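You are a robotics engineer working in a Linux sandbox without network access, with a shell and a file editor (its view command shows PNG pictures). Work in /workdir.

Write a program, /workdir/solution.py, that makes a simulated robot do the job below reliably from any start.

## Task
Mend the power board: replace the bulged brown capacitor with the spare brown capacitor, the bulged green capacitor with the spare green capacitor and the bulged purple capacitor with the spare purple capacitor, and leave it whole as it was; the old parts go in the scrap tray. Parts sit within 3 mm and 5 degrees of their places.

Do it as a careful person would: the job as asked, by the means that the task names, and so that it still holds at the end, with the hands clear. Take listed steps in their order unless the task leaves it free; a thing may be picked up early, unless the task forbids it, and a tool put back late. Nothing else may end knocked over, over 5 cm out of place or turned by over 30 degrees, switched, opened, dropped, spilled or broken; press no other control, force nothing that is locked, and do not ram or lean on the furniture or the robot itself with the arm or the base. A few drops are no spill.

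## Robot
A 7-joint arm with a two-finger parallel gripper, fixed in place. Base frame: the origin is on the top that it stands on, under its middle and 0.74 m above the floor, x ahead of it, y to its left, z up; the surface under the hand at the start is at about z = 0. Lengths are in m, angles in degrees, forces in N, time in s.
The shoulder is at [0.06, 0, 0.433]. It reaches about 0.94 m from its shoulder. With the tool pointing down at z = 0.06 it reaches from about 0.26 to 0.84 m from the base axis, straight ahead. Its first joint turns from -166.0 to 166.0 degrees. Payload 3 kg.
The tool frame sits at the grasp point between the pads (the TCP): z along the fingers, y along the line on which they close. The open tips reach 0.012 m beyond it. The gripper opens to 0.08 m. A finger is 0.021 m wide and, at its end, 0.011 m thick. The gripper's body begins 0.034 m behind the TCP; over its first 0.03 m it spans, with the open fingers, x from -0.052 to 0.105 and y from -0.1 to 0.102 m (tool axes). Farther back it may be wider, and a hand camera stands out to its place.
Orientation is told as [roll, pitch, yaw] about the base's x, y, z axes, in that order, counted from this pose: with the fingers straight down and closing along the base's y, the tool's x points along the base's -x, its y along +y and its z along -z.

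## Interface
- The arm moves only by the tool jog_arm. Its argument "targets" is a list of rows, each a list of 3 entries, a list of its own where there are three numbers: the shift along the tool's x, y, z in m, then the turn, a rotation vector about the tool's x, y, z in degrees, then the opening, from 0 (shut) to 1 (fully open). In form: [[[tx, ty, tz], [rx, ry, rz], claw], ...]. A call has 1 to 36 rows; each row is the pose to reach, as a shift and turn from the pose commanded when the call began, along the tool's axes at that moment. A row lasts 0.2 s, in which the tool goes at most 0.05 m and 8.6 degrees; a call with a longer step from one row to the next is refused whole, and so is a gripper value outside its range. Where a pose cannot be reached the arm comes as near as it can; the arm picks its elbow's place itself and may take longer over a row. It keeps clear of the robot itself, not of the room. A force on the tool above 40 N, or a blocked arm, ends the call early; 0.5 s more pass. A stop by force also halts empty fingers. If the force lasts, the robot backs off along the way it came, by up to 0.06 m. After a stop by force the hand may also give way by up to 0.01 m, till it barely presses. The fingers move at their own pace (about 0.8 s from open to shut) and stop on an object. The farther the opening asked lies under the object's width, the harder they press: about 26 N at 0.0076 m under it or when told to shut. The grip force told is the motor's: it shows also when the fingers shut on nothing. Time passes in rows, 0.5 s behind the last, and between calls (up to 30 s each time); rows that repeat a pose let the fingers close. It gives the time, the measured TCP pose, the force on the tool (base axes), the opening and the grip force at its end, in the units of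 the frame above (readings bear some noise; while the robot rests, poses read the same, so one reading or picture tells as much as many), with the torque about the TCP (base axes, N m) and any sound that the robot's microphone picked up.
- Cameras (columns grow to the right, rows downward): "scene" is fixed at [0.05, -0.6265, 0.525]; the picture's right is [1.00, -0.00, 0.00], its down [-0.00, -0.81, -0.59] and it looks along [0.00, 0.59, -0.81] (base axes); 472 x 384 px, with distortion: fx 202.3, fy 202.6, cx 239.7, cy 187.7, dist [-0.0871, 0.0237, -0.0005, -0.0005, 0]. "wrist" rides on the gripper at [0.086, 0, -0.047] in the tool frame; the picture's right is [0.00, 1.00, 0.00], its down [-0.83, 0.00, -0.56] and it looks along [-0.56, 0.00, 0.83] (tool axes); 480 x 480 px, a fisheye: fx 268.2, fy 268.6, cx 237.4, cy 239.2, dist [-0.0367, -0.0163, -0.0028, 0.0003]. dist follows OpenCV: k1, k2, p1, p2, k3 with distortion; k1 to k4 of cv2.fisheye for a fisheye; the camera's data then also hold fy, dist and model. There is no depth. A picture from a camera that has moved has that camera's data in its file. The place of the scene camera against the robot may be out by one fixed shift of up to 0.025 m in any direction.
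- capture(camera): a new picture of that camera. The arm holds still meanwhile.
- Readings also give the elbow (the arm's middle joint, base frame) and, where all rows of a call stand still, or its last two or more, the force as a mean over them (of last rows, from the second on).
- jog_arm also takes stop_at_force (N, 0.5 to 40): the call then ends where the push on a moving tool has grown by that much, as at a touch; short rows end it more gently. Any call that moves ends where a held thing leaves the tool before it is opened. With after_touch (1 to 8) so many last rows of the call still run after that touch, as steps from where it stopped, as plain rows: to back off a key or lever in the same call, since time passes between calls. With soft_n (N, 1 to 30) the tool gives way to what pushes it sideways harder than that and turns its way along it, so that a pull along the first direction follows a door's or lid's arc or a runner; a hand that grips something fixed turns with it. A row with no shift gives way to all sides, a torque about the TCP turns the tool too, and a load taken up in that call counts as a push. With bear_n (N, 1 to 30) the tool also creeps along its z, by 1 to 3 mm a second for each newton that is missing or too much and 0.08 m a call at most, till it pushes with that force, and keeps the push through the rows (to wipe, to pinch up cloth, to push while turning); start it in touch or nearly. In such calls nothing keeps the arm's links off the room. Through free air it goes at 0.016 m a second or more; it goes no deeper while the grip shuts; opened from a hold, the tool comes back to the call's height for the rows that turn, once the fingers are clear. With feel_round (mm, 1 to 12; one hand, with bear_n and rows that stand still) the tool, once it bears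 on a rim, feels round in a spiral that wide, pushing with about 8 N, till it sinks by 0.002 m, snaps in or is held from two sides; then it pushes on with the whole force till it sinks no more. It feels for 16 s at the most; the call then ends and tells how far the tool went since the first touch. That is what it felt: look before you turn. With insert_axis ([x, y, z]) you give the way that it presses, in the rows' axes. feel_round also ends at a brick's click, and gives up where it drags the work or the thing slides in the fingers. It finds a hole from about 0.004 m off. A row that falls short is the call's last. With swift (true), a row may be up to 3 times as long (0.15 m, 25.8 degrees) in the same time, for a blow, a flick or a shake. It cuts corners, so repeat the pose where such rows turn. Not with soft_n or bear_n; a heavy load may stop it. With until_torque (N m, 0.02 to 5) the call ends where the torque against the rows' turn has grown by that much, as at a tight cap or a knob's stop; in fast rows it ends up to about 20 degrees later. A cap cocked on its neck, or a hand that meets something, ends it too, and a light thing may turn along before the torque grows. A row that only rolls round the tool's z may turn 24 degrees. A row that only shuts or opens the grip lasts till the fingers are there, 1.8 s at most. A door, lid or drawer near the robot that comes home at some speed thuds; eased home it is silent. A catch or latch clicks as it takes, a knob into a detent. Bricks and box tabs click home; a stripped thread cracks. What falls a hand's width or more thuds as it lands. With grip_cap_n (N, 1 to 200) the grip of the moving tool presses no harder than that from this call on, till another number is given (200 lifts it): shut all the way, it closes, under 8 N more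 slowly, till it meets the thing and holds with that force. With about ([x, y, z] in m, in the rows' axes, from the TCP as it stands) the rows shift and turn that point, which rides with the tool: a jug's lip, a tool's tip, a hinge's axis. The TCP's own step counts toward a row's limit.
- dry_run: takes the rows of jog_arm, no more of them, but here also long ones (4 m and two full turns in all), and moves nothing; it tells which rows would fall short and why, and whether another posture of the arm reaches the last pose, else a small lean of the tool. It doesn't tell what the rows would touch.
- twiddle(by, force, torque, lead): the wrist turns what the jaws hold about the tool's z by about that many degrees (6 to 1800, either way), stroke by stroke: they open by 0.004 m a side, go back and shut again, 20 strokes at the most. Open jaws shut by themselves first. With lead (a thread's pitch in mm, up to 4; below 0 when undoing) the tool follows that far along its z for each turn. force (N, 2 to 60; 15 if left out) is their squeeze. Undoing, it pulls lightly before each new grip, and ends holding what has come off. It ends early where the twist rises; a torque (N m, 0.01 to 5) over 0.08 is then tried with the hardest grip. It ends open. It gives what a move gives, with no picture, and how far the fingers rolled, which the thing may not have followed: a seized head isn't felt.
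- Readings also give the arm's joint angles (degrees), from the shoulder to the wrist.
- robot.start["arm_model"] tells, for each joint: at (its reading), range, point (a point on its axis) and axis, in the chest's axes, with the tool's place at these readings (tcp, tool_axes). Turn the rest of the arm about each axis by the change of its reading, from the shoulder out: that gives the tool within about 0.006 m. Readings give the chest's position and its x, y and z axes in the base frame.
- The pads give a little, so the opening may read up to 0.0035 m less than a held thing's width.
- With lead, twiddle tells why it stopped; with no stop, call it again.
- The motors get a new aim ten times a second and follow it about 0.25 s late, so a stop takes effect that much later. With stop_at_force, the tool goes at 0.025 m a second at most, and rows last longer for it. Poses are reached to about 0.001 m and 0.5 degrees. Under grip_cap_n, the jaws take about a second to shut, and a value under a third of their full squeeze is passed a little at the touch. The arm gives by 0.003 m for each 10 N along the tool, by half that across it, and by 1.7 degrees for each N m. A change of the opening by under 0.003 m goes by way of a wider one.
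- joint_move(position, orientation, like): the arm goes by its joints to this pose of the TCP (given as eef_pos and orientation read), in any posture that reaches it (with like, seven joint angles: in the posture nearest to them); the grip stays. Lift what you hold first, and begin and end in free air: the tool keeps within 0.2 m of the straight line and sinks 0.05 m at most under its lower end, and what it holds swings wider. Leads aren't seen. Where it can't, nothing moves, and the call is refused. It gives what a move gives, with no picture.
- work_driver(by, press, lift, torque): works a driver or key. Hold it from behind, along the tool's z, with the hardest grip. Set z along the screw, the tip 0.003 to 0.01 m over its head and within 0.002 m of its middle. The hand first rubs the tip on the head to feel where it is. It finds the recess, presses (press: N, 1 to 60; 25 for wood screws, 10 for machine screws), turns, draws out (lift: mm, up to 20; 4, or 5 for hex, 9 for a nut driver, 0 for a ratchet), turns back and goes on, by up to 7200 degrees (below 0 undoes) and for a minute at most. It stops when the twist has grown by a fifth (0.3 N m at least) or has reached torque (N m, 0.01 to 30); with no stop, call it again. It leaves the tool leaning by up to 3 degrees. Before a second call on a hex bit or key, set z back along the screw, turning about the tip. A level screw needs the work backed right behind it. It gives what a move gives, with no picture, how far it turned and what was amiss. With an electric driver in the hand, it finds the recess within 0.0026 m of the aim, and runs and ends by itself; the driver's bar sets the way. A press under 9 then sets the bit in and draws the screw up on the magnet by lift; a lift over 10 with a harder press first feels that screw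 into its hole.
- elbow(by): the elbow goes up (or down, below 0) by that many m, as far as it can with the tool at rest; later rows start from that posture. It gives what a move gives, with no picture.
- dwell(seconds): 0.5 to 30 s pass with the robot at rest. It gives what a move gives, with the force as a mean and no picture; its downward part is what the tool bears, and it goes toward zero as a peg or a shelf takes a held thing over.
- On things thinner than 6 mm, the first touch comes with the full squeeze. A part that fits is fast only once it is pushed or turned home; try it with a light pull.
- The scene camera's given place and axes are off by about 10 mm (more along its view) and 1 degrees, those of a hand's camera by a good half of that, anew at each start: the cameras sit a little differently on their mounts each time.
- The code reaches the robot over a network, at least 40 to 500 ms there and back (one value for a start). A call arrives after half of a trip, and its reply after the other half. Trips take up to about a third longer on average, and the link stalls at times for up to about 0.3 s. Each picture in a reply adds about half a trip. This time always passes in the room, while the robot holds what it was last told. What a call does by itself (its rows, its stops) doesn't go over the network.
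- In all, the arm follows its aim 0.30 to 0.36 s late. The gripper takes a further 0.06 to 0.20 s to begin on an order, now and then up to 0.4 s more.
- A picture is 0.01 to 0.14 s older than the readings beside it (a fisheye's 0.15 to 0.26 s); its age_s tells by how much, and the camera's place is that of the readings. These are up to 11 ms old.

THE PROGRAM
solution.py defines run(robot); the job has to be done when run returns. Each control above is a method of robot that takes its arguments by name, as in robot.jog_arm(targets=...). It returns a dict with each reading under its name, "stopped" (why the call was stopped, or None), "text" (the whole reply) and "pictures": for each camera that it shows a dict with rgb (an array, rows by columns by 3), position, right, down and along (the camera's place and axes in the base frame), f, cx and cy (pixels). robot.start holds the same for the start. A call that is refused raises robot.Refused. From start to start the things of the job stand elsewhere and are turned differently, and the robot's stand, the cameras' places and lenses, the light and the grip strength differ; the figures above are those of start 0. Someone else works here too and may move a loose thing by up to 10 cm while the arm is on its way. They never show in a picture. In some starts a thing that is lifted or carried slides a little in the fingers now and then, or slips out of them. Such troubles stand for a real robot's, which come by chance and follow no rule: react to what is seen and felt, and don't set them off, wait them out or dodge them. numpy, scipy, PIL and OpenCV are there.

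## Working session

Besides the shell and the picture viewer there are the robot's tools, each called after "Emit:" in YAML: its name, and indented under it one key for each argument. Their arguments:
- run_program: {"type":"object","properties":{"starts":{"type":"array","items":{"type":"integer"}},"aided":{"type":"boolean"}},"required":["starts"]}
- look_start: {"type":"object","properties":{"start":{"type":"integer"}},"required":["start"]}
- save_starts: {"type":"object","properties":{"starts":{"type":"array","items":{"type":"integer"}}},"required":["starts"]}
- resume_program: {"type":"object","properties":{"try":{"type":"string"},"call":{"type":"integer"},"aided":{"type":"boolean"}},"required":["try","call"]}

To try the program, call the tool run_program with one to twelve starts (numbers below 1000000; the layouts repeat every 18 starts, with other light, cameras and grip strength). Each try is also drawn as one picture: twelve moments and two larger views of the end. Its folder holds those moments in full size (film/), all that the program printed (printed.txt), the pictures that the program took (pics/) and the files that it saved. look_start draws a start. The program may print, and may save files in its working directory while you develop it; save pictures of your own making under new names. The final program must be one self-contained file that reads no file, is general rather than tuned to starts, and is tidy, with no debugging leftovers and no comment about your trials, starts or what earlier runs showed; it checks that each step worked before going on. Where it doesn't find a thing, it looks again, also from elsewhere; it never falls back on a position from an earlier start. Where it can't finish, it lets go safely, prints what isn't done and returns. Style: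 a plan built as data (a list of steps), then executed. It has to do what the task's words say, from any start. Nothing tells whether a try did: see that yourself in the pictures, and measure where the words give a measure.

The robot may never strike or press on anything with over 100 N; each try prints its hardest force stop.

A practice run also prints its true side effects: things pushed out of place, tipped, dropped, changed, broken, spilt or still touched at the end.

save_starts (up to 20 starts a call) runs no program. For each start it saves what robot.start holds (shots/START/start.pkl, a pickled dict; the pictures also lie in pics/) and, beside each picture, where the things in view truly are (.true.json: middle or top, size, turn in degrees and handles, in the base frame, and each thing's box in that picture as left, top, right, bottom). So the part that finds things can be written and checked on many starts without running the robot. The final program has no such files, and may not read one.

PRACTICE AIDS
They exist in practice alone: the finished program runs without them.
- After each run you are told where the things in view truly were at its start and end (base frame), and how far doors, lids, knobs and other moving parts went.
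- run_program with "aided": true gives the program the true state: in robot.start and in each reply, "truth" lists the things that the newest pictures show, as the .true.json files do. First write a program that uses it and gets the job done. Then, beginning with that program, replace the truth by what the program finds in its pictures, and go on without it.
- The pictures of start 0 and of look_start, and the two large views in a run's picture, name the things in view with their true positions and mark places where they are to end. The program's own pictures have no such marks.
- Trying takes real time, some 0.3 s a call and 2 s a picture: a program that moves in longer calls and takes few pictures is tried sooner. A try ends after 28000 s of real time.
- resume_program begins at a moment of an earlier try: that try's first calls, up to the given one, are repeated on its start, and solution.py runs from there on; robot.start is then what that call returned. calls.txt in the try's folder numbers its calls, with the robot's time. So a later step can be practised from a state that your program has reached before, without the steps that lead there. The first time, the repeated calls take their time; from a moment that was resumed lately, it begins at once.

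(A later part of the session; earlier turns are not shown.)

```bash
cd /workdir/dev; sed -n 330,700p s9_job.py; cat dbg2.py; cat x4.py
```

```text
            bench.emptied.add(socket)
        self.require_held()
        if socket not in bench.emptied or not self.held:
            raise self.mislay(name, top, "has not come out")

    def holes_at(self, slab, place, kind, picture):
        """The middle of the open pair of holes at a place of a slab; None if they don't show."""
        self.eyes.track(slab, picture)
        block = self.bench.slabs[slab]
        middle, darkness = find_holes(picture, block.world(np.array([*place, 0.0])), block.heading, kind.pitch)
        return middle if darkness > (0.35 if slab is BOARD else 0.15) else None

    def scrap_old(self, kind):
        if kind in self.scrapped:
            return
        arm, bench, name = self.arm, self.bench, (OLD, kind)

        def spot():
            tray = bench.slabs[TRAY]
            places = tray.world(lattice(np.linspace(-0.035, 0.035, 5), [-0.012, 0.0, 0.012], [0.0]).reshape(-1, 3))
            room = np.min([-tray.distance_in_plan(places) - 0.012]
                          + [can.block().distance_in_plan(places) for can in bench.loose.values()], axis=0)
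            return at_height(places[room.argmax()], TRAY_FLOOR + 0.001 + below)

        below = kind.length + LEG - GRIP_DEPTH - 0.002 if self.grip else PICK_HEIGHT
        arm.reach([(0.0, down_to((spot(), hand_axes(heading)), 0.06)) for heading in ALL_ROUND])
        self.require_held()
        self.require_in_place(TRAY, self.eyes.picture())
        pose = spot(), arm.axes
        arm.jog(*lifted(pose, 0.035))
        self.require_held()
        self.lower(lifted(pose, -0.002), force=3.0)
        self.let_go(0.006)
        self.lift(0.07)
        self.missing[name] = pose[0]
        if bench.slabs[TRAY].distance_in_plan(self.locate(name).centre) > -0.005:
            raise Setback(f"the bulged {kind.colour} capacitor is not in the scrap tray")
        self.scrapped.add(kind)

    # ---- the spare capacitor

    def take_spare(self, kind):
        if self.held is None and kind not in self.seated:
            self.pick_up((SPARE, kind))

    def level_grasp(self, top, heading):
        """The level tool pose that takes a capacitor, lying at the table's edge, by its top."""
        return at_height(top + level(heading) * GRIP_DEPTH, LEVEL_FINGER_HEIGHT + 0.001), hand_axes(heading, 90)

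    def edge_places(self, kind):
        """Free places, with penalties, for the top of a capacitor at the front edge where the level hand reaches."""
        bench, places = self.bench, []
        for along in np.arange(0.2, 0.66, 0.03):
            top = bench.from_edge(along, EDGE_MARGIN)
            needed = Block(top + level(bench.inward) * 0.02, bench.inward, (0.025, kind.radius + 0.025), 0.005)
            room = min(block.distance(rim_of(needed)[0]).min() for block in bench.things())
            options = room > 0.004 and self.arm.options(down_to(self.level_grasp(top, bench.inward)), 0.03, 0.002)
            if options:
                places.append((options[0][0] + max(0.04 - room, 0) * 60, top))
        return sorted(places, key=lambda place: place[0])[:4]

    def lay_at_edge(self):
        """Lay the capacitor that is held by its side at the front edge, with its top outward."""
        arm, bench, name, across = self.arm, self.bench, self.held, self.across
        kind, outward = across.kind, -level(bench.inward)
        axes = hand_axes(bench.inward + 180 * (across.axis[0] > 0))

        def pose(top):
            centre = at_height(top - outward * kind.length / 2, kind.radius)
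            return centre - axes @ across.centre, axes

        places = self.edge_places(kind)
        top = places[arm.reach([(penalty, down_to(pose(top))) for penalty, top in places])][1]
        self.require_held()
        top = top + self.eyes.track_edge(top + outward * EDGE_MARGIN)
        arm.jog(*lifted(pose(top), 0.02))
        self.require_held()
        self.lower(lifted(pose(top), -0.0005), force=3.0, step=0.004)
        self.let_go(0.004)
        self.lift()
        bench.loose[name] = Can(kind, at_height(top - outward * kind.length / 2, kind.radius), outward)

    def take_by_top(self, name):
        """Grasp the capacitor at the edge with the hand level, so that it points along the fingers."""
        arm, bench, kind = self.arm, self.bench, name[1]

        def pose(can):
            return self.level_grasp(can.top, bench.inward + np.clip(wrap(heading_of(-can.axis) - bench.inward), -5, 5))

        can = self.see_stripe(name)
        arm.set_jaws(2 * kind.radius + 0.012)
        arm.reach([(0.0, down_to(pose(can), 0.035))], margin=0.002)
        goal = pose(self.require_still_there(name))
        arm.jog(*lifted(goal, 0.02))
        touched = not self.lower(lifted(goal, -0.005), force=3.0, step=0.003) and arm.stopped
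        arm.rest()
        table = arm.position[2] - LEVEL_FINGER_HEIGHT if touched else 0.0
        if table > 0.004:
            raise self.mislay(name, can.centre, "is in the way of the fingers")
        arm.jog(goal[0] + table * UP, goal[1])
        if not self.close_on(name):
            raise self.mislay(name, can.centre, "could not be grasped by its top")
        top = (at_height(goal[0] - goal[1][:, 2] * GRIP_DEPTH, table + kind.radius) - arm.position) @ arm.axes
        self.hold_upright(Grip(kind, top * [1, 0, 1], roll=heading_of(can.stripe @ arm.axes)))
        self.lift(0.04)

    def stand_spare_up(self, kind):
        """Get the spare into the fingers by its top, and see how it sits there."""
        if kind in self.seated or self.measured:
            return
        if self.across:
            self.lay_at_edge()
            self.take_by_top((SPARE, kind))
        self.measure_grip([self.eyes.picture()])

    @property
    def measured(self):
        return self.grip is not None and self.grip.measured

    def measure_grip(self, pictures):
        self.require_held()
        grip, contrast = locate_grip(pictures, self.grip)
        grip, match = find_roll(pictures, grip)
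        if contrast < 0.2 or match < 0.3:
            self.put_down()
            raise Setback(f"the sound top of the spare {grip.kind.colour} capacitor does not show in the fingers")
        self.hold_upright(replace(grip, measured=True))

    def socket_cost(self, grip):
        """How awkward it is to seat a capacitor with this grip; infinite if it can't be done."""
        bench, socket = self.bench, (grip.kind, self.socket[grip.kind])
        pose, opening = grip.tool_pose(bench.socket(*socket), bench.slabs[BOARD].heading + 180), 2 * grip.kind.radius + 0.004
        room = bench.finger_room(pose, opening, socket)
        tried = any(other.kind == grip.kind and abs(wrap(other.roll - grip.roll)) < 10 for other in self.dead_ends)
        options = room > 0.001 and abs(grip.lean) < 20 and not tried and self.arm.options(down_to(pose), opening)
        return options[0][0] + max(0.005 - room, 0) * 500 if options and self.arm.can_hold(pose) else np.inf

    def turn_spare_for_socket(self, kind):
        """If the hand has no room at the socket with this grip, stand the spare in the foam and grasp it anew."""
        if kind in self.seated or np.isfinite(self.socket_cost(self.grip)):
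            return
        self.stand_in_foam()
        self.pick_up((SPARE, kind))
        self.measure_grip([self.eyes.picture()])

    def stand_in_foam(self):
        bench, name, kind = self.bench, self.held, self.held[1]
        pictures = self.eyes.look(bench.slabs[FOAM].world(np.zeros(3)), 0.2, 15)
        if not pictures:
            raise Setback("the foam cannot be seen")
        self.require_in_place(FOAM, pictures[0])
        foam = bench.slabs[FOAM]

        def fits(x):
            darkness = {pitch: find_holes(pictures[0], foam.world(np.array([x, 0, 0])), foam.heading, pitch)[1]
                        for pitch in {other.pitch for other in KINDS}}
            return darkness[kind.pitch] > 1.12 * max(value for pitch, value in darkness.items() if pitch != kind.pitch)

        foot, stripe = self.plug(FOAM, [(x, 0.0) for x in FOAM_HOLES if fits(x)], (0, 180))
        self.let_go(0.004)
        self.lift()
        bench.loose[name] = Can(kind, foot + kind.length / 2 * UP, UP, level(stripe))

    def plug(self, slab, places, stripes):
        """Push the legs into one of a slab's pairs of holes; return where, and the stripe's heading."""
        arm, bench, kind = self.arm, self.bench, self.grip.kind
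        block = bench.slabs[slab]
        choices = [(place, stripe) for place in places for stripe in stripes]
        poses = [self.grip.tool_pose(block.world(np.array([*place, 0.0])), block.heading + stripe) for place, stripe in choices]
        crowding = [max(0.006 - bench.finger_room(pose, arm.opening + 0.008, None), 0) * 500 for pose in poses]
        place, stripe = choices[arm.reach([(penalty, down_to(pose)) for penalty, pose in zip(crowding, poses)])]
        self.require_held()
        pictures = [self.eyes.picture()]
        self.require_in_place(slab, pictures[0])
        self.measure_grip(pictures)
        foot = bench.slabs[slab].world(np.array([*place, 0.0]))
        for *shift, twist in TRIALS[slab]:
            self.lower(self.grip.tool_pose(foot + 0.022 * UP, bench.slabs[slab].heading + stripe), force=6.0)
            pictures.append(self.eyes.picture())
            self.measure_grip(pictures)
            foot = self.holes_at(slab, place, kind, pictures[-1])
            if foot is None:
                raise Setback(f"the holes for the {kind.colour} capacitor do not show")
            heading = bench.slabs[slab].heading + stripe
            if self.push_in(self.grip.tool_pose(foot + arm.axes[:, :2] @ shift / 1000, heading + twist), slab):
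                return foot, heading
            pictures.clear()
            self.lift(0.012, step=0.004)
        self.lift()
        self.put_down()
        raise Setback(f"the legs of the spare {kind.colour} capacitor do not go in")

    def push_in(self, pose, slab):
        """Bring the tool down to the pose; tell whether the legs went in, which in the board ends with a snap."""
        arm = self.arm
        self.lower(lifted(pose, LEG + 0.003))
        self.lower(lifted(pose, -0.002), force=3.0, step=0.003)
        if slab is FOAM:
            return arm.position[2] < pose[0][2] + 0.002
        if "snap" not in arm.heard:
            arm.bear_down(10, feel_round=3)
        return "snap" in arm.heard

    def seat_spare(self, kind):
        if kind in self.seated:
            return
        bench, name, socket = self.bench, self.held, (kind, self.socket[kind])
        try:
            self.plug(BOARD, [kind.sockets[socket[1]]], (180,))
        except NoWay:
            self.dead_ends += [self.grip] * (self.grip is not None)
            raise
        self.let_go(0.0025)
        self.lift(step=0.008)
        if not self.sits_well(kind, self.eyes.picture()):
            raise self.mislay(name, bench.socket(*socket), "does not sit in its socket")
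        can, minus = Can(kind, bench.socket(*socket) + kind.length / 2 * UP, UP), bench.slabs[BOARD].heading + 180
        bench.loose[name] = replace(can, stripe=-level(minus))
        if not self.eyes.stripe_points(can, minus):
            raise Setback(f"the spare {kind.colour} capacitor sits the wrong way round")
        del bench.loose[name]
        bench.emptied.discard(socket)
        self.seated.add(kind)

    def sits_well(self, kind, picture):
        self.eyes.track(BOARD, picture)
        top = self.bench.socket(kind, self.socket[kind]) + kind.length * UP
        offset, contrast = lid_at(picture, kind, top)
        return offset < 0.0025 and contrast > 0.3 and top_tint([picture], kind, top)[0] < 0.12

    # ---- ending

    def put_down(self):
        """Lay what is in the fingers on the table by the front edge."""
        if self.held is None:
            return
        if self.across:
            return self.lay_at_edge()
        arm, name, grip = self.arm, self.held, self.grip
        ways = [(penalty, down_to(self.level_grasp(top, self.bench.inward))) for penalty, top in self.edge_places(grip.kind)]
        pose = ways[arm.reach(ways, margin=0.002)][1][-1]
        self.lower(lifted(pose, -0.002), force=3.0)
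        self.require_held()
        self.let_go(0.005)
        self.lift()
        self.missing[name] = pose[0] + pose[1][:, 2] * 0.015

    def check_board(self):
        pictures = self.eyes.board_views(((0.22, 34, 270), (0.22, 25, 90), (0.25, 34, 180)))
        if not pictures:
            raise Setback("the board cannot be seen")
        self.require_in_place(BOARD, pictures[-1])
        for kind in KINDS:
            if not any(self.sits_well(kind, picture) for picture in pictures):
                raise Setback(f"the new {kind.colour} capacitor does not look seated")

    def withdraw(self):
        self.arm.jog(at_height(self.arm.position, max(self.arm.position[2], 0.15)))


# --------------------------------------------------------------------------- the plan

TRIES = 8


def stages_for(kind):
    return [
        (f"put the bulged {kind.colour} capacitor in the scrap tray", [Job.take_out_old, Job.scrap_old], (kind,)),
        (f"seat the spare {kind.colour} capacitor",
         [Job.take_spare, Job.stand_spare_up, Job.turn_spare_for_socket, Job.seat_spare], (kind,)),
    ]


PLAN = [  # what a stage is for, its steps and their arguments; after a setback a stage begins again
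    ("find the board, the trays and the leaflet", [Job.look_over_table], ()),
    ("measure the board and find the bulged capacitors", [Job.calibrate_camera], ()),
    *((f"find the spare {kind.colour} capacitor", [Job.find_spare], (kind,)) for kind in KINDS),
    *(stage for kind in KINDS for stage in stages_for(kind)),
    ("check the mended board", [Job.check_board], ()),
]


def carry_out(job, steps, arguments):
    """Do a stage's steps, again after each setback; tell whether they came off."""
    for setbacks in range(TRIES):
        job.caution = int(np.clip(setbacks - 1, 0, 3))
        try:
            for step in steps:
                step(job, *arguments)
            return True
        except Lost as setback:
            print(setback)
            return False
        except (Setback, job.robot.Refused) as setback:
            print(setback)
            job.recover()
    return False


def run(robot):
    job = Job(robot)
    for index, (purpose, steps, arguments) in enumerate(PLAN):
        if not carry_out(job, steps, arguments):
            carry_out(job, [Job.put_down], ())
            print("Not done:", "; ".join(stage[0] for stage in PLAN[index:]))
            break
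        print("Done:", purpose)
    job.withdraw()
import pickle as _pk, traceback as _tb, builtins as _bi
_LOG=[]; _ST={}
def _note(tag,**k): _LOG.append(('note',dict(tag=tag,**k),None))
def print(*a):
    b=_ST.get('job') and _ST['job'].bench; d=lambda x:x and x.__dict__.copy()
    _note('print',text=' '.join(map(str,a)),bench=b and dict(table=d(b.table),leaflet=d(b.leaflet),slabs={k.shade:d(v) for k,v in b.slabs.items()},loose={(k[0],k[1].colour):_plain(v) for k,v in b.loose.items()},emptied=[(k.colour,i) for k,i in b.emptied]))
_ji=Job.__init__
def _jinit(s,r): _ST['job']=s; _ji(s,r)
Job.__init__=_jinit
class Rec:
    def __init__(s, r): s.r=r; s.start=r.start; s.Refused=r.Refused; _LOG.append(('start',{},r.start)); s.n=0
    def __getattr__(s, n):
        def f(**k):
            try: o=getattr(s.r,n)(**k); s.n+=1
            except s.r.Refused as e:
                _LOG.append((n,dict(k,call=s.n),'REFUSED '+str(e))); raise
            _LOG.append((n,dict(k,call=s.n),_packed(o))); return o
        return f
def _plain(x):
    if isinstance(x,Kind): return x.colour
    if isinstance(x,Slab): return x.shade
    if isinstance(x,Picture): return ('picture',getattr(x,'index',None))
    if isinstance(x,(Can,Grip,Block)): return {k:_plain(v) for k,v in x.__dict__.items()}
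    if isinstance(x,(list,tuple)): return [_plain(v) for v in x[:8]]
    if isinstance(x,(int,float,str,np.ndarray,np.generic,type(None))): return x
    return type(x).__name__
def _wrap(f,name,enter=False):
    def g(*a,**k):
        if enter: _note('enter',name=name,args=_plain(a[1:]))
        r=f(*a,**k)
        if not enter: _note('result',name=name,args=_plain(a),value=_plain(r))
        return r
    return g
for _n in 'fit_can locate_grip find_roll lid_at find_holes right_way_round find_slab stripe_of'.split(): globals()[_n]=_wrap(globals()[_n],_n)
for _n in [m for m in 'pick_up lever_out lay_at_edge take_by_top stand_in_foam plug push_in put_down recover drags'.split() if hasattr(Job,m)]: setattr(Job,_n,_wrap(getattr(Job,_n),_n,True))
for _n in 'inspect survey find_again find_stripe'.split(): setattr(Eyes,_n,_wrap(getattr(Eyes,_n),_n,True))
for _s in PLAN: _s[1][:]=[_wrap(f,f.__name__,True) for f in _s[1]]
_pic=Eyes.picture
def _picture(self):
    p=_pic(self); p.index=len(_LOG)-1; _LOG[-1][1].update(offset=self.camera.offset,axes=self.camera.axes,pose=p.carrier,opening=self.arm.opening,gain=self.camera.gain); return p
Eyes.picture=_picture
def _packed(o):
    if not isinstance(o,dict) or not o.get('pictures'): return o
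    return dict(o,pictures={c:dict(p,rgb=cv2.imencode('.png',np.asarray(p['rgb'],np.uint8))[1].tobytes()) for c,p in o['pictures'].items()})
_run=run
def run(robot):
    import time; t0=time.process_time()
    try: _run(Rec(robot))
    except Exception: print('CRASH',_tb.format_exc())
    finally:
        import resource; _pk.dump(_LOG,open('log.pkl','wb')); T=[k['text'] for n,k,o in _LOG if n=='note' and k['tag']=='print']
        _bi.print(sum(t.startswith('Done') for t in T),'of',len(PLAN),'cpu',round(time.process_time()-t0),'MB',resource.getrusage(0).ru_maxrss//1000,[t for t in T if not t.startswith('Done')])
def _corner(job,kind,slab,sgn,skew):
    """dev: put a spare flush against a slab's side"""
    arm,bench,name=job.arm,job.bench,(SPARE,kind)
    job.pick_up(name); b=bench.slabs[slab]; extra={TRAY:0,FOAM:0.005,BOARD:0.012}[slab]
    out=level(b.heading+90); out=out*np.sign(out@level(bench.inward))*sgn; wall=at_height(b.centre,0)+out*(b.half[1]+extra)
    c=wall+out*(kind.radius+0.028)+kind.radius*UP
    ways=[(0.0,down_to((c-ax@job.across.centre,ax))) for ax in (hand_axes(b.heading+skew),hand_axes(b.heading+180+skew))]
    pose=ways[arm.reach(ways)][1][-1]; job.lower(pose); job.let_go(0.003); job.lift(); arm.set_jaws(0.0)
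    p=at_height(c+out*(kind.radius+0.018),0.0155); ax=hand_axes(heading_of(out)+180*(level(heading_of(out))@arm.axes[:,0]<0))
    arm.reach([(0.0,down_to((p,hand_axes(heading_of(out)+h)))) for h in (0,180)]); job.lower((p,arm.axes)); job.lower((p-out*0.0345,arm.axes),force=2.0,step=0.001); arm.jog(p); job.lift()
    job.mislay(name,c,'')
def _setup(job):
    x=job.bench.slabs[BOARD].centre[1]
    a=(TRAY,-1,0) if abs(x-0.029)<0.003 else (TRAY,-1,-15) if abs(x-0.073)<0.01 else (TRAY,-1,25)
    _corner(job,PURPLE,*a)
PLAN[5:]=[('dev',[_setup],()),*stages_for(PURPLE)]
```

```bash
cd /workdir/dev; cat s3_picture.py s4_find.py s5_caps.py
```

```text
# --------------------------------------------------------------------------- pictures

MAT_COLOUR = np.array([70.0, 97.0, 113.0])
SHADES = {  # the ranges of the red tint, of the blue tint and of brightness
    "mat": ((-0.45, -0.18), (0.04, 0.28), (12, 400)),
    "board": ((0.1, 0.75), (-4.0, -0.48), (30, 400)),
    "glare": ((0.02, 0.3), (-0.5, -0.12), (150, 400)),
    "foam": ((0.2, 0.52), (-0.06, 0.2), (70, 400)),
    "tray": ((0.55, 4.0), (-0.45, 0.2), (25, 400)),
    "paper": ((-0.12, 0.12), (-0.25, 0.06), (60, 400)),
    "metal": ((-0.15, 0.13), (-0.13, 0.15), (30, 400)),
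    "brown": ((0.06, 0.62), (-0.35, 0.07), (8, 135)),
    "green": ((-2.0, -0.2), (-1.0, -0.1), (10, 400)),
    "purple": ((0.0, 1.0), (0.35, 2.0), (12, 400)),
}


def tint_of(colours):
    """Red and blue against green, on a log scale: what stays the same in light and shade."""
    logs = np.log(np.maximum(colours, 0) + 2.0)
    return logs[..., [0, 2]] - logs[..., 1:2]


@lru_cache
def pixel_grid(rows, columns):
    return lattice(np.arange(rows), np.arange(columns))[..., ::-1]


class Camera:
    """A camera's lens, its colour cast and its pose on what carries it."""

    def __init__(self, data, carrier=(np.zeros(3), np.eye(3))):
        self.focal, self.middle = np.array([data["f"], data["fy"]]), np.array([data["cx"], data["cy"]])
        self.distortion, self.fisheye = np.array(data["dist"], float), data["model"] == "fisheye"
        axes = Rotation.from_matrix(np.column_stack([data["right"], data["down"], data["along"]])).as_matrix()
        self.offset, self.axes = carrier[1].T @ (data["position"] - carrier[0]), carrier[1].T @ axes
        self.gain = None

    def pixels(self, points):
        """Where points given in the camera's own frame show."""
        sideways = np.hypot(points[..., 0], points[..., 1]) + 1e-12
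        angle = np.arctan2(sideways, points[..., 2])
        if self.fisheye:
            radius = angle * np.polyval([*self.distortion[::-1], 1], np.minimum(angle, 1.3) ** 2)
        else:
            plain = np.tan(np.minimum(angle, 1.4))
            radius = plain * np.polyval([*self.distortion[[1, 0]], 1], np.minimum(plain, 1.7) ** 2)
        return points[..., :2] * (radius / sideways)[..., None] * self.focal + self.middle

    def rays(self, pixels):
        """The directions, in the camera's own frame, that pixels look along."""
        angles = np.linspace(0, 1.25, 400)
        radii = (self.pixels(np.column_stack([np.sin(angles), 0 * angles, np.cos(angles)])) - self.middle)[:, 0]
        flat = (pixels - self.middle) / self.focal
        radius = np.linalg.norm(flat, axis=-1, keepdims=True) + 1e-12
        angle = np.interp(radius, radii / self.focal[0], angles)
        return np.concatenate([flat / radius * np.sin(angle), np.cos(angle)], -1)

    def balance(self, rgb):
        """Take out the colour cast, as told by the mat (the bluest large thing) in the camera's first picture."""
        if self.gain is None:
            smooth = cv2.blur(rgb, (5, 5))
            tint = tint_of(smooth[smooth[..., 1] > 30])
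            blueness = tint[:, 1] - tint[:, 0]
            mat = tint[blueness > np.percentile(blueness, 97) - 0.15]
            red, blue = np.exp(tint_of(MAT_COLOUR) - np.median(mat, axis=0))
            self.gain = np.array([red, 1, blue], np.float32)
        return rgb * self.gain


class Picture:
    """A picture, with the tool's pose and the opening of the jaws if it is the hand camera's."""

    def __init__(self, rgb, camera, carrier=(np.zeros(3), np.eye(3)), opening=None):
        self.camera, self.carrier = camera, carrier
        self.rgb = camera.balance(np.asarray(rgb, np.float32))
        self.smooth = cv2.GaussianBlur(self.rgb, (0, 0), 0.7)
        self.tint = tint_of(self.smooth).astype(np.float32)
        self.light, self.whiteness = self.smooth.max(-1), self.smooth.min(-1)
        self.grid, self.masks = pixel_grid(*rgb.shape[:2]), {}
        self.clear = np.ones(rgb.shape[:2], bool) if opening is None else self.beside_hand(opening)

    def beside_hand(self, opening):
        """The pixels that neither the rim of the lens nor the hand takes."""
        hidden = (np.linalg.norm(self.grid - self.camera.middle, axis=-1) > 1.0 * self.camera.focal[0]).astype(np.uint8)
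        finger = fingers(opening)[:, :3]
        for side in (-1, 1):
            for depth in (0.01, 0.0, -0.02):
                part = finger[(finger[:, 1] * side > 0) & (np.abs(finger[:, 2] - depth + 0.002) < 0.0125)]
                cv2.fillConvexPoly(hidden, cv2.convexHull(self.pixels_on_tool(part).astype(np.int32)), 1)
        front = self.pixels_on_tool(spheres([0.018], np.linspace(-0.11, 0.11, 21), [-0.031], 0)[:, :3])
        cv2.fillPoly(hidden, [np.vstack([front, [[1000, 1000], [-500, 1000]]]).astype(np.int32)], 1)
        return cv2.dilate(hidden, np.ones((9, 9), np.uint8)) == 0

    @property
    def position(self):
        return self.carrier[0] + self.carrier[1] @ self.camera.offset

    @property
    def axes(self):
        return self.carrier[1] @ self.camera.axes

    def pixels(self, points):
        return self.camera.pixels((points - self.position) @ self.axes)

    def pixels_on_tool(self, points):
        return self.camera.pixels((points - self.camera.offset) @ self.camera.axes)

    def on_plane(self, pixels, z):
        """The points at height z that the pixels show; far away for those that look too level."""
        rays = self.camera.rays(pixels) @ self.axes.T
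        return self.position + rays * (z - self.position[2]) / np.minimum(rays[..., 2:], -1e-3)

    @staticmethod
    def read(image, pixels):
        """The values of an image at any pixel positions; 0 outside it."""
        flat = pixels.reshape(-1, 2).astype(np.float32)
        rows = np.pad(flat, ((0, -len(flat) % 1000), (0, 0))).reshape(-1, 1000, 2)
        values = cv2.remap(np.asarray(image, np.float32), rows, None, cv2.INTER_LINEAR)
        return values.reshape((-1,) + image.shape[2:])[:len(flat)].reshape(pixels.shape[:-1] + image.shape[2:])

    def sample(self, image, points):
        return self.read(image, self.pixels(points))

    def shows(self, points):
        return self.sample(self.clear, points) > 0.99

    def mask(self, *shades):
        """The pixels that have one of these shades."""
        if shades not in self.masks:
            values = np.dstack([self.tint, self.light])
            inside = [cv2.inRange(values, *np.array(SHADES[shade], float).T) > 0 for shade in shades]
            self.masks[shades] = np.any(inside, axis=0) & self.clear
        return self.masks[shades]


# --------------------------------------------------------------------------- finding the large things

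@dataclass(frozen=True)
class Slab:
    """A thing with a level, oblong top.  Its rim shows best in the given mix of red, green and blue."""
    shade: str
    half: tuple
    top: float
    mix: tuple
    glossy: bool = False


BOARD = Slab("board", (0.0998, 0.0698), 0.0298, (1, 0, -1), glossy=True)
FOAM = Slab("foam", (0.065, 0.03), 0.013, (1, 0, 0))
TRAY = Slab("tray", (0.075, 0.055), 0.028, (1, -1, 0))
MAT = Slab("mat", (0.9, 0.33), 0.0, (-1, 0, 1))
LEAFLET_HALF, LEAFLET_HEIGHT = (0.21, 0.097), 0.265
CELL = 0.003


def plan_view(pictures, shade, points):
    """For each point, how many pictures show it in that shade, and how many show it at all."""
    matching, showing = np.zeros((2,) + points.shape[:-1])
    for picture in pictures:
        pixels = picture.pixels(points)
        matching += picture.read(picture.mask(shade), pixels)
        showing += picture.read(picture.clear, pixels)
    return matching, showing


def rim_of(block, sides=((0, 1), (0, -1), (1, 1), (1, -1)), count=30):
    """Points along the sides (axis, sign) of a block's top, and the directions that lead out there."""
    outward = np.repeat([np.eye(3)[axis] * sign for axis, sign in sides], count, axis=0)
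    along = np.cross(UP, outward) * np.tile(np.linspace(-0.9, 0.9, count), len(sides))[:, None]
    return block.world((outward + along) * [*block.half, 0]), outward @ turn("z", block.heading).T


def rim_hits(picture, slab, points, outward, reach):
    """Search across the expected rim for the true one: its pixels, their normals, and which were found."""
    pixels = picture.pixels(points)
    normals = (picture.pixels(points + 1e-3 * np.cross(UP, outward)) - pixels)[:, ::-1] * [1, -1]
    normals *= np.sign((normals * (picture.pixels(points + 1e-3 * outward) - pixels)).sum(1))[:, None]
    normals /= np.linalg.norm(normals, axis=1, keepdims=True) + 1e-12
    steps = np.arange(-reach - 2, reach + 2.01, 0.25)
    lines = pixels[:, None] + normals[:, None] * steps[:, None]

    def beside(image, shift):
        return picture.read(image, lines + shift * normals[:, None])

    contrast = picture.rgb @ np.array(slab.mix, np.float32)
    inside = picture.mask(slab.shade, "glare") if slab.glossy else picture.mask(slab.shade)
    fall = beside(contrast, -1) - beside(contrast, 1)
    fitting = (beside(inside, -3) > 0.5) & (beside(inside, 3.5) < 0.5) & (beside(picture.clear, 5) > 0.99)
    best = np.argmax(fall * fitting * (np.abs(steps) <= reach), axis=1)[:, None]
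    peak = np.take_along_axis(fall * fitting, best, 1)
    weight = np.maximum(fall - peak / 2, 0) * (np.abs(steps - steps[best]) <= 2) + 1e-9
    return pixels + normals * np.average(steps * np.ones_like(weight), 1, weight)[:, None], normals, peak[:, 0] > 10


def fit_rim(pictures, slab, block, reaches=(8, 3), calibrate=False, **rim):
    """Shift and turn a block onto the rim in the pictures, and with `calibrate` the camera on the hand too.

    Returns the block and, for each picture and side, how many points of the rim agree with it."""
    camera = pictures[0].camera
    offset, axes = camera.offset, camera.axes

    def placed(change):
        if calibrate:
            camera.offset, camera.axes = offset + change[4:7] / 1000, axes @ turn_by(change[7:] / 4)
        return replace(block, centre=block.centre[:2] + change[:2] / 1000, heading=block.heading + change[2] / 2)

    def misses(change):
        points = rim_of(placed(change), **rim)[0]
        return np.array([(((picture.pixels(points) - pixels) * normals).sum(1) + np.tanh(change[3])) * found
                         for picture, (pixels, normals, found) in zip(pictures, hits)])

    change = np.zeros(10 if calibrate else 4)
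    restraint = np.array([0.02, 0.02, 0.02, 1.5] + [0.03] * 6)[:len(change)]
    for reach in reaches:
        hits = [rim_hits(picture, slab, *rim_of(placed(change), **rim), reach) for picture in pictures]
        change = least_squares(lambda x: np.append(misses(x), x * restraint), change,
                               loss="soft_l1" if reach > 3 else "cauchy", f_scale=max(reach / 8, 0.3)).x
    agree = (np.abs(misses(change)) < 1) & np.array([found for _, _, found in hits])
    return placed(change), agree.reshape(len(pictures), -1, rim.get("count", 30)).sum(2)


def find_slab(pictures, slab):
    """The slab as a block, from the picture that shows it whole and best; None if none does."""
    found = []
    for picture in pictures:
        mask = cv2.morphologyEx(picture.mask(slab.shade).astype(np.uint8), cv2.MORPH_CLOSE, np.ones((3, 3)))
        mask = cv2.morphologyEx(mask, cv2.MORPH_OPEN, np.ones((3, 3)))
        for contour in cv2.findContours(mask, cv2.RETR_EXTERNAL, cv2.CHAIN_APPROX_NONE)[0]:
            outline = picture.on_plane(contour[:, 0].astype(float), slab.top)[:, :2].astype(np.float32)
            centre, size, heading = cv2.minAreaRect(outline)
            misfit = np.abs(np.sort(size)[::-1] / 2 / slab.half - 1).max()
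            if misfit < 0.2 and cv2.contourArea(outline) > 0.7 * size[0] * size[1]:
                block = Block(np.array(centre), heading + 90 * (size[0] < size[1]), slab.half, slab.top)
                points, outward = rim_of(block)
                around = (points + 0.035 * outward) * [1, 1, 0]
                if picture.sample(picture.mask("mat"), around).mean() > 0.3:
                    block, agree = fit_rim([picture], slab, block)
                    found.append((agree.sum() - 200 * misfit, block))
    return max(found, key=lambda entry: entry[0])[1] if found else None


def find_table(pictures):
    """The table as a block whose -y side is the front edge: the longest straight border of the mat."""
    span = np.arange(-1.2, 1.2, 2 * CELL)
    points = lattice(span, span, [0.0])[:, :, 0]
    matching, showing = plan_view(pictures, "mat", points)
    parts, count = ndimage.label(ndimage.binary_opening(matching > 0.5, iterations=3))
    if not count:
        return None
    sizes = np.bincount(parts.ravel())[1:]
    mat = np.isin(parts, 1 + np.flatnonzero(sizes > 0.15 * sizes.max()))
    border = points[mat & ndimage.binary_dilation(~mat & (showing > 0.5)) & ndimage.binary_erosion(showing > 0.5)]
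    lines = []
    for heading in np.arange(0, 360, 0.5):
        depth = border @ level(heading + 90)
        edge = np.percentile(depth, 2)
        lines.append(((np.abs(depth - edge - 0.004) < 0.008).sum() * (abs(edge) < 0.4), heading, edge))
    _, heading, edge = max(lines)
    along = np.sign((points[mat] @ level(heading)).mean()) * (MAT.half[0] - 0.2)
    return Block(level(heading) * along + level(heading + 90) * (edge + MAT.half[1]), heading, MAT.half, 0.0)


def table_cells(table):
    return table.world(lattice(*(np.arange(-half, half, CELL) for half in table.half), [0.0])[:, :, 0])


def find_leaflet(pictures, table):
    """The leaflet's footprint, from the long line on which its paper meets the mat."""
    cells = table_cells(table)
    (mat, showing), (paper, _) = plan_view(pictures, "mat", cells), plan_view(pictures, "paper", cells)
    contrast = ((paper - mat) / np.maximum(showing, 1)).astype(np.float32)
    window = lattice(*[np.arange(-75, 76) * CELL] * 2)
    best = (0.3, None)
    for twist in np.arange(-30, 30.1, 1.5):
        along, behind = np.moveaxis(window @ turn("z", twist)[:2, :2], -1, 0)
        kernel = np.sign(behind) * (np.abs(behind) < 0.012) * (np.abs(along) < LEAFLET_HALF[0])
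        score = cv2.filter2D(contrast, -1, kernel / np.abs(kernel).sum(), borderType=cv2.BORDER_CONSTANT)
        if score.max() > best[0]:
            heading, foot = table.heading + twist, cells[np.unravel_index(score.argmax(), score.shape)]
            best = (score.max(), Block(foot + level(heading + 90) * LEAFLET_HALF[1], heading, LEAFLET_HALF, LEAFLET_HEIGHT))
    return best[1]


# --------------------------------------------------------------------------- finding capacitors

@dataclass(frozen=True)
class Kind:
    """A type of capacitor, and the two sockets that the board has for it (board frame)."""
    colour: str
    radius: float
    length: float
    pitch: float
    sockets: tuple


BROWN = Kind("brown", 0.009, 0.032, 0.0075, ((-0.030, -0.036), (-0.036, 0.009)))
GREEN = Kind("green", 0.008, 0.025, 0.0075, ((0.046, 0.002), (0.082, 0.002)))
PURPLE = Kind("purple", 0.0065, 0.021, 0.005, ((0.080, -0.036), (0.045, -0.036)))
KINDS = (BROWN, GREEN, PURPLE)
LEG = 0.006
BULGE = 0.0035
LID = 0.8
FOOT_ROUNDING = 0.0007


def unit(vectors):
    return vectors / (np.linalg.norm(vectors, axis=-1, keepdims=True) + 1e-12)


def circle(bearings):
    return np.stack([np.cos(np.radians(bearings)), np.sin(np.radians(bearings)), 0.0 * bearings], -1)


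def side_of(axis):
    """A level direction at right angles to the axis."""
    return unit(np.cross(axis, [1e-6, 0.0, 1.0]))


@dataclass
class Can:
    """A loose capacitor: its body's middle, the direction from legs to top and, if known, that of its stripe."""
    kind: Kind
    centre: np.ndarray
    axis: np.ndarray
    stripe: np.ndarray = None

    @property
    def top(self):
        return self.centre + self.axis * self.kind.length / 2

    @property
    def standing(self):
        return abs(self.axis[2]) > 0.85

    def block(self):
        radius, half = self.kind.radius, self.kind.length / 2
        if self.standing:
            return Block(self.centre, 0.0, (radius, radius), self.centre[2] + half, rounding=radius)
        return Block(self.centre - self.axis * LEG / 2, heading_of(self.axis), (half + LEG / 2, radius),
                     self.centre[2] + radius + abs(self.axis[2]) * half)

    def outline(self, camera):
        """A mesh of points that fills the body's outline as seen from a camera's place."""
        sight = self.centre - camera
        across = unit(np.cross(self.axis, sight))
        deep = np.cross(self.axis, across) * np.sign(self.axis @ sight + 1e-9)
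        angles = np.linspace(0, np.pi, 13)[:, None, None]
        ends = self.axis * self.kind.length / 2 + np.sin(angles) * deep * self.kind.radius
        return self.centre + np.cos(angles) * across * self.kind.radius + ends * np.linspace(-1, 1, 31)[:, None]

    def lid(self):
        """A mesh of points that fills the metal top."""
        across = side_of(self.axis)
        angles = np.linspace(0, np.pi, 9)[:, None, None]
        deep = np.sin(angles) * np.cross(self.axis, across) * np.linspace(-1, 1, 9)[:, None]
        return self.top + (np.cos(angles) * across + deep) * self.kind.radius * LID


def mesh_sum(picture, image, mesh):
    """The sum of an image over the pixels that a mesh of points covers."""
    pixels = picture.pixels(mesh)
    one, other = pixels[1:, 1:] - pixels[:-1, :-1], pixels[1:, :-1] - pixels[:-1, 1:]
    areas = np.abs(one[..., 0] * other[..., 1] - one[..., 1] * other[..., 0]) / 2
    return (picture.read(image, (pixels[1:, 1:] + pixels[:-1, :-1]) / 2) * areas).sum()


def closed(image):
    """The image with all dips narrower than a capacitor filled in."""
    return cv2.morphologyEx(image.astype(np.float32), cv2.MORPH_CLOSE, np.ones((51, 51)))


def ground_and_sleeve(picture, kind):
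    """The pixels of what capacitors lie on, and those that may be a sleeve of this kind.

    A sleeve mirrors the red tray, but is far less red than the tray beside it."""
    redness, reddish = picture.smooth[..., 0] - picture.smooth[..., 1], picture.mask("tray")
    in_tray = closed(cv2.erode(reddish.astype(np.uint8), np.ones((7, 7)))) > 0
    tray = np.where(in_tray, (redness > 0.42 * closed(redness)) | (picture.tint[..., 0] > 1.0), reddish)
    sleeve = picture.mask(kind.colour)
    if kind is BROWN:
        sleeve = (sleeve | reddish) & (picture.tint.sum(-1) > 0) & ~tray
    return picture.mask("mat", "foam", "board") | (tray & ~sleeve), sleeve & ~picture.mask("foam")


@lru_cache(maxsize=4)
def evidence_for(picture, kind):
    """How well each pixel suits a body of this kind (-1 to 1), and how much better it suits its metal top."""
    (ground, sleeve), grey = ground_and_sleeve(picture, kind), picture.mask("metal")
    images = np.select([sleeve, ground, grey], [1.0, -1.0, 0.3]), 0.7 * grey - 1.0 * sleeve
    return [cv2.GaussianBlur(image.astype(np.float32), (0, 0), 1.0) for image in images]


def blobs(mask, width=4):
    """The pixel positions of each patch in a mask, lines thinner than `width` left out."""
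    count, labels = cv2.connectedComponents(cv2.morphologyEx(mask.astype(np.uint8), cv2.MORPH_OPEN, np.ones((width, width))))
    pixels = np.argwhere(labels)
    return [pixels[labels[labels > 0] == label, ::-1] for label in range(1, count)]


def leads(pictures, kind, allowed, height=0.0):
    """Allowed places where something small lies on a surface of this height, the likeliest for the kind first."""
    found = []
    for picture in pictures:
        ground, sleeve = ground_and_sleeve(picture, kind)
        odd = picture.clear & ~ground
        odd[odd] = allowed(picture.on_plane(picture.grid[odd], height))
        sleeve &= odd
        for pixels in blobs(odd) + blobs(odd, 12) + blobs(sleeve):
            point = picture.on_plane(pixels.mean(0), height + kind.radius)
            scale = picture.camera.focal[0] / np.linalg.norm(point - picture.position)
            spread = np.sqrt(np.linalg.eigvalsh(np.cov(pixels.T))) / scale
            if spread[0] > 0.0016 and spread[1] < 0.025:
                share = sleeve[pixels[:, 1], pixels[:, 0]].sum() / (2 * kind.radius * kind.length * scale ** 2)
                found.append((0.1 + min(share, 1.0) * min(0.012 / spread[1], 1.0) ** 2, point))
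    found.sort(key=lambda lead: -lead[0] - sum(merit for merit, point in found if apart(point, lead[1]) < 0.02))
    points = [point for _, point in found]
    return [point for k, point in enumerate(points) if all(apart(point, earlier) > 0.015 for earlier in points[:k])]


def fit_can(pictures, guesses):
    """The body that covers its colours in the pictures best, and how well it does (1 at the most)."""
    evidence = [evidence_for(picture, guesses[0].kind) for picture in pictures]

    def score(can):
        return sum(mesh_sum(picture, body, can.outline(picture.position))
                   + (mesh_sum(picture, lid, can.lid()) if can.standing else 0.0)
                   for picture, (body, lid) in zip(pictures, evidence))

    def polished(can):
        def moved(change):
            shift = np.append(change[:2], change[3] * (len(pictures) > 1)) / 1000
            return replace(can, centre=can.centre + shift, axis=turn("z", 5 * change[2]) @ can.axis)

        result = minimize(lambda change: change[3] ** 2 - score(moved(change)), np.zeros(4), method="Nelder-Mead",
                          options=dict(initial_simplex=3 * np.eye(5, 4), xatol=0.1, fatol=0.5))
        return moved(result.x)

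    ranked = sorted(guesses, key=score, reverse=True)
    lying, standing = ([can for can in ranked if can.standing == flag] for flag in (False, True))
    can = max(map(polished, lying[:2] + standing[:2]), key=score)
    area, sleeve = np.array([[mesh_sum(picture, image, can.outline(picture.position)) + 1e-3
                              for image in (np.ones(body.shape), body > 0.6)]
                             for picture, (body, _) in zip(pictures, evidence)]).T
    return can, min(score(can) / area.sum(), (4 if can.standing else 2.5) * (sleeve / (area + 1)).max())


def ways_to_rest(kind, picture, point, heights):
    """Bodies lying or standing on surfaces of these heights that would show where the point does."""
    pixel = picture.pixels(point)
    ways = [(kind.radius, level(heading)) for heading in range(0, 180, 20)] + [(kind.length / 2, UP)]
    return [Can(kind, picture.on_plane(pixel, height + rise), axis) for height in heights for rise, axis in ways]


def directions_round(axis, step):
    """Unit vectors all round an axis, so many degrees apart."""
    side = side_of(axis)
    return circle(np.arange(0, 360, step)) @ np.array([side, np.cross(axis, side), axis])


def leg_evidence(pictures, can, directions):
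    """For each direction from leg to leg, how clearly a pair of thin, bright legs shows beyond the body's foot."""
    pairs = directions * can.kind.pitch / 2
    reach = can.kind.length / 2 + np.linspace(0.0025, LEG - 0.0005, 4)[:, None]
    points = can.centre - can.axis * reach + np.stack([pairs, -pairs], 1)[:, :, None]
    total = 0.0
    for picture in pictures:
        red = np.log(picture.rgb[..., 0] + 15)
        ridges = cv2.dilate(cv2.morphologyEx(red, cv2.MORPH_TOPHAT, np.ones((7, 7))), np.ones((3, 3)))
        total += np.sqrt(picture.sample(ridges, points).mean(2).prod(1))
    return total


def right_way_round(pictures, can):
    """The same body with its axis towards its top."""
    ways = [can] if can.standing else [can, replace(can, axis=-can.axis)]
    return max(ways, key=lambda way: leg_evidence(pictures, way, directions_round(way.axis, 15)).max())


def stripe_of(pictures, can):
    """The direction from a capacitor's axis to its grey stripe; if none shows, towards a leg on the unseen side."""
    normals, heights = directions_round(can.axis, 5), np.linspace(-0.2, 0.4, 13) * can.kind.length
    points = can.centre + normals[:, None] * can.kind.radius + np.outer(heights, can.axis)
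    chroma = np.median([np.linalg.norm(picture.sample(picture.tint, points), axis=-1) for picture in pictures], axis=2)
    facing = np.array([(unit(picture.position - points.mean(1)) * normals).sum(1) for picture in pictures])
    weights = np.maximum(facing - 0.35, 0) * [picture.shows(points).mean(1) for picture in pictures]
    sleeve = np.percentile(chroma[weights > 0], 75) if weights.any() else 1.0
    greyness = (weights * np.clip((0.42 - chroma / sleeve) / 0.15, -1, 1)).sum(0)
    nearness = normals @ normals.T
    scores = ((nearness > 0.85) + 0.03 * nearness) @ greyness
    if not can.standing:
        legs = leg_evidence(pictures, can, normals)
        scores += 3 * legs / (legs.max() + 0.05)
    return unit(np.exp(1.5 * (scores - scores.max())) @ normals)
```

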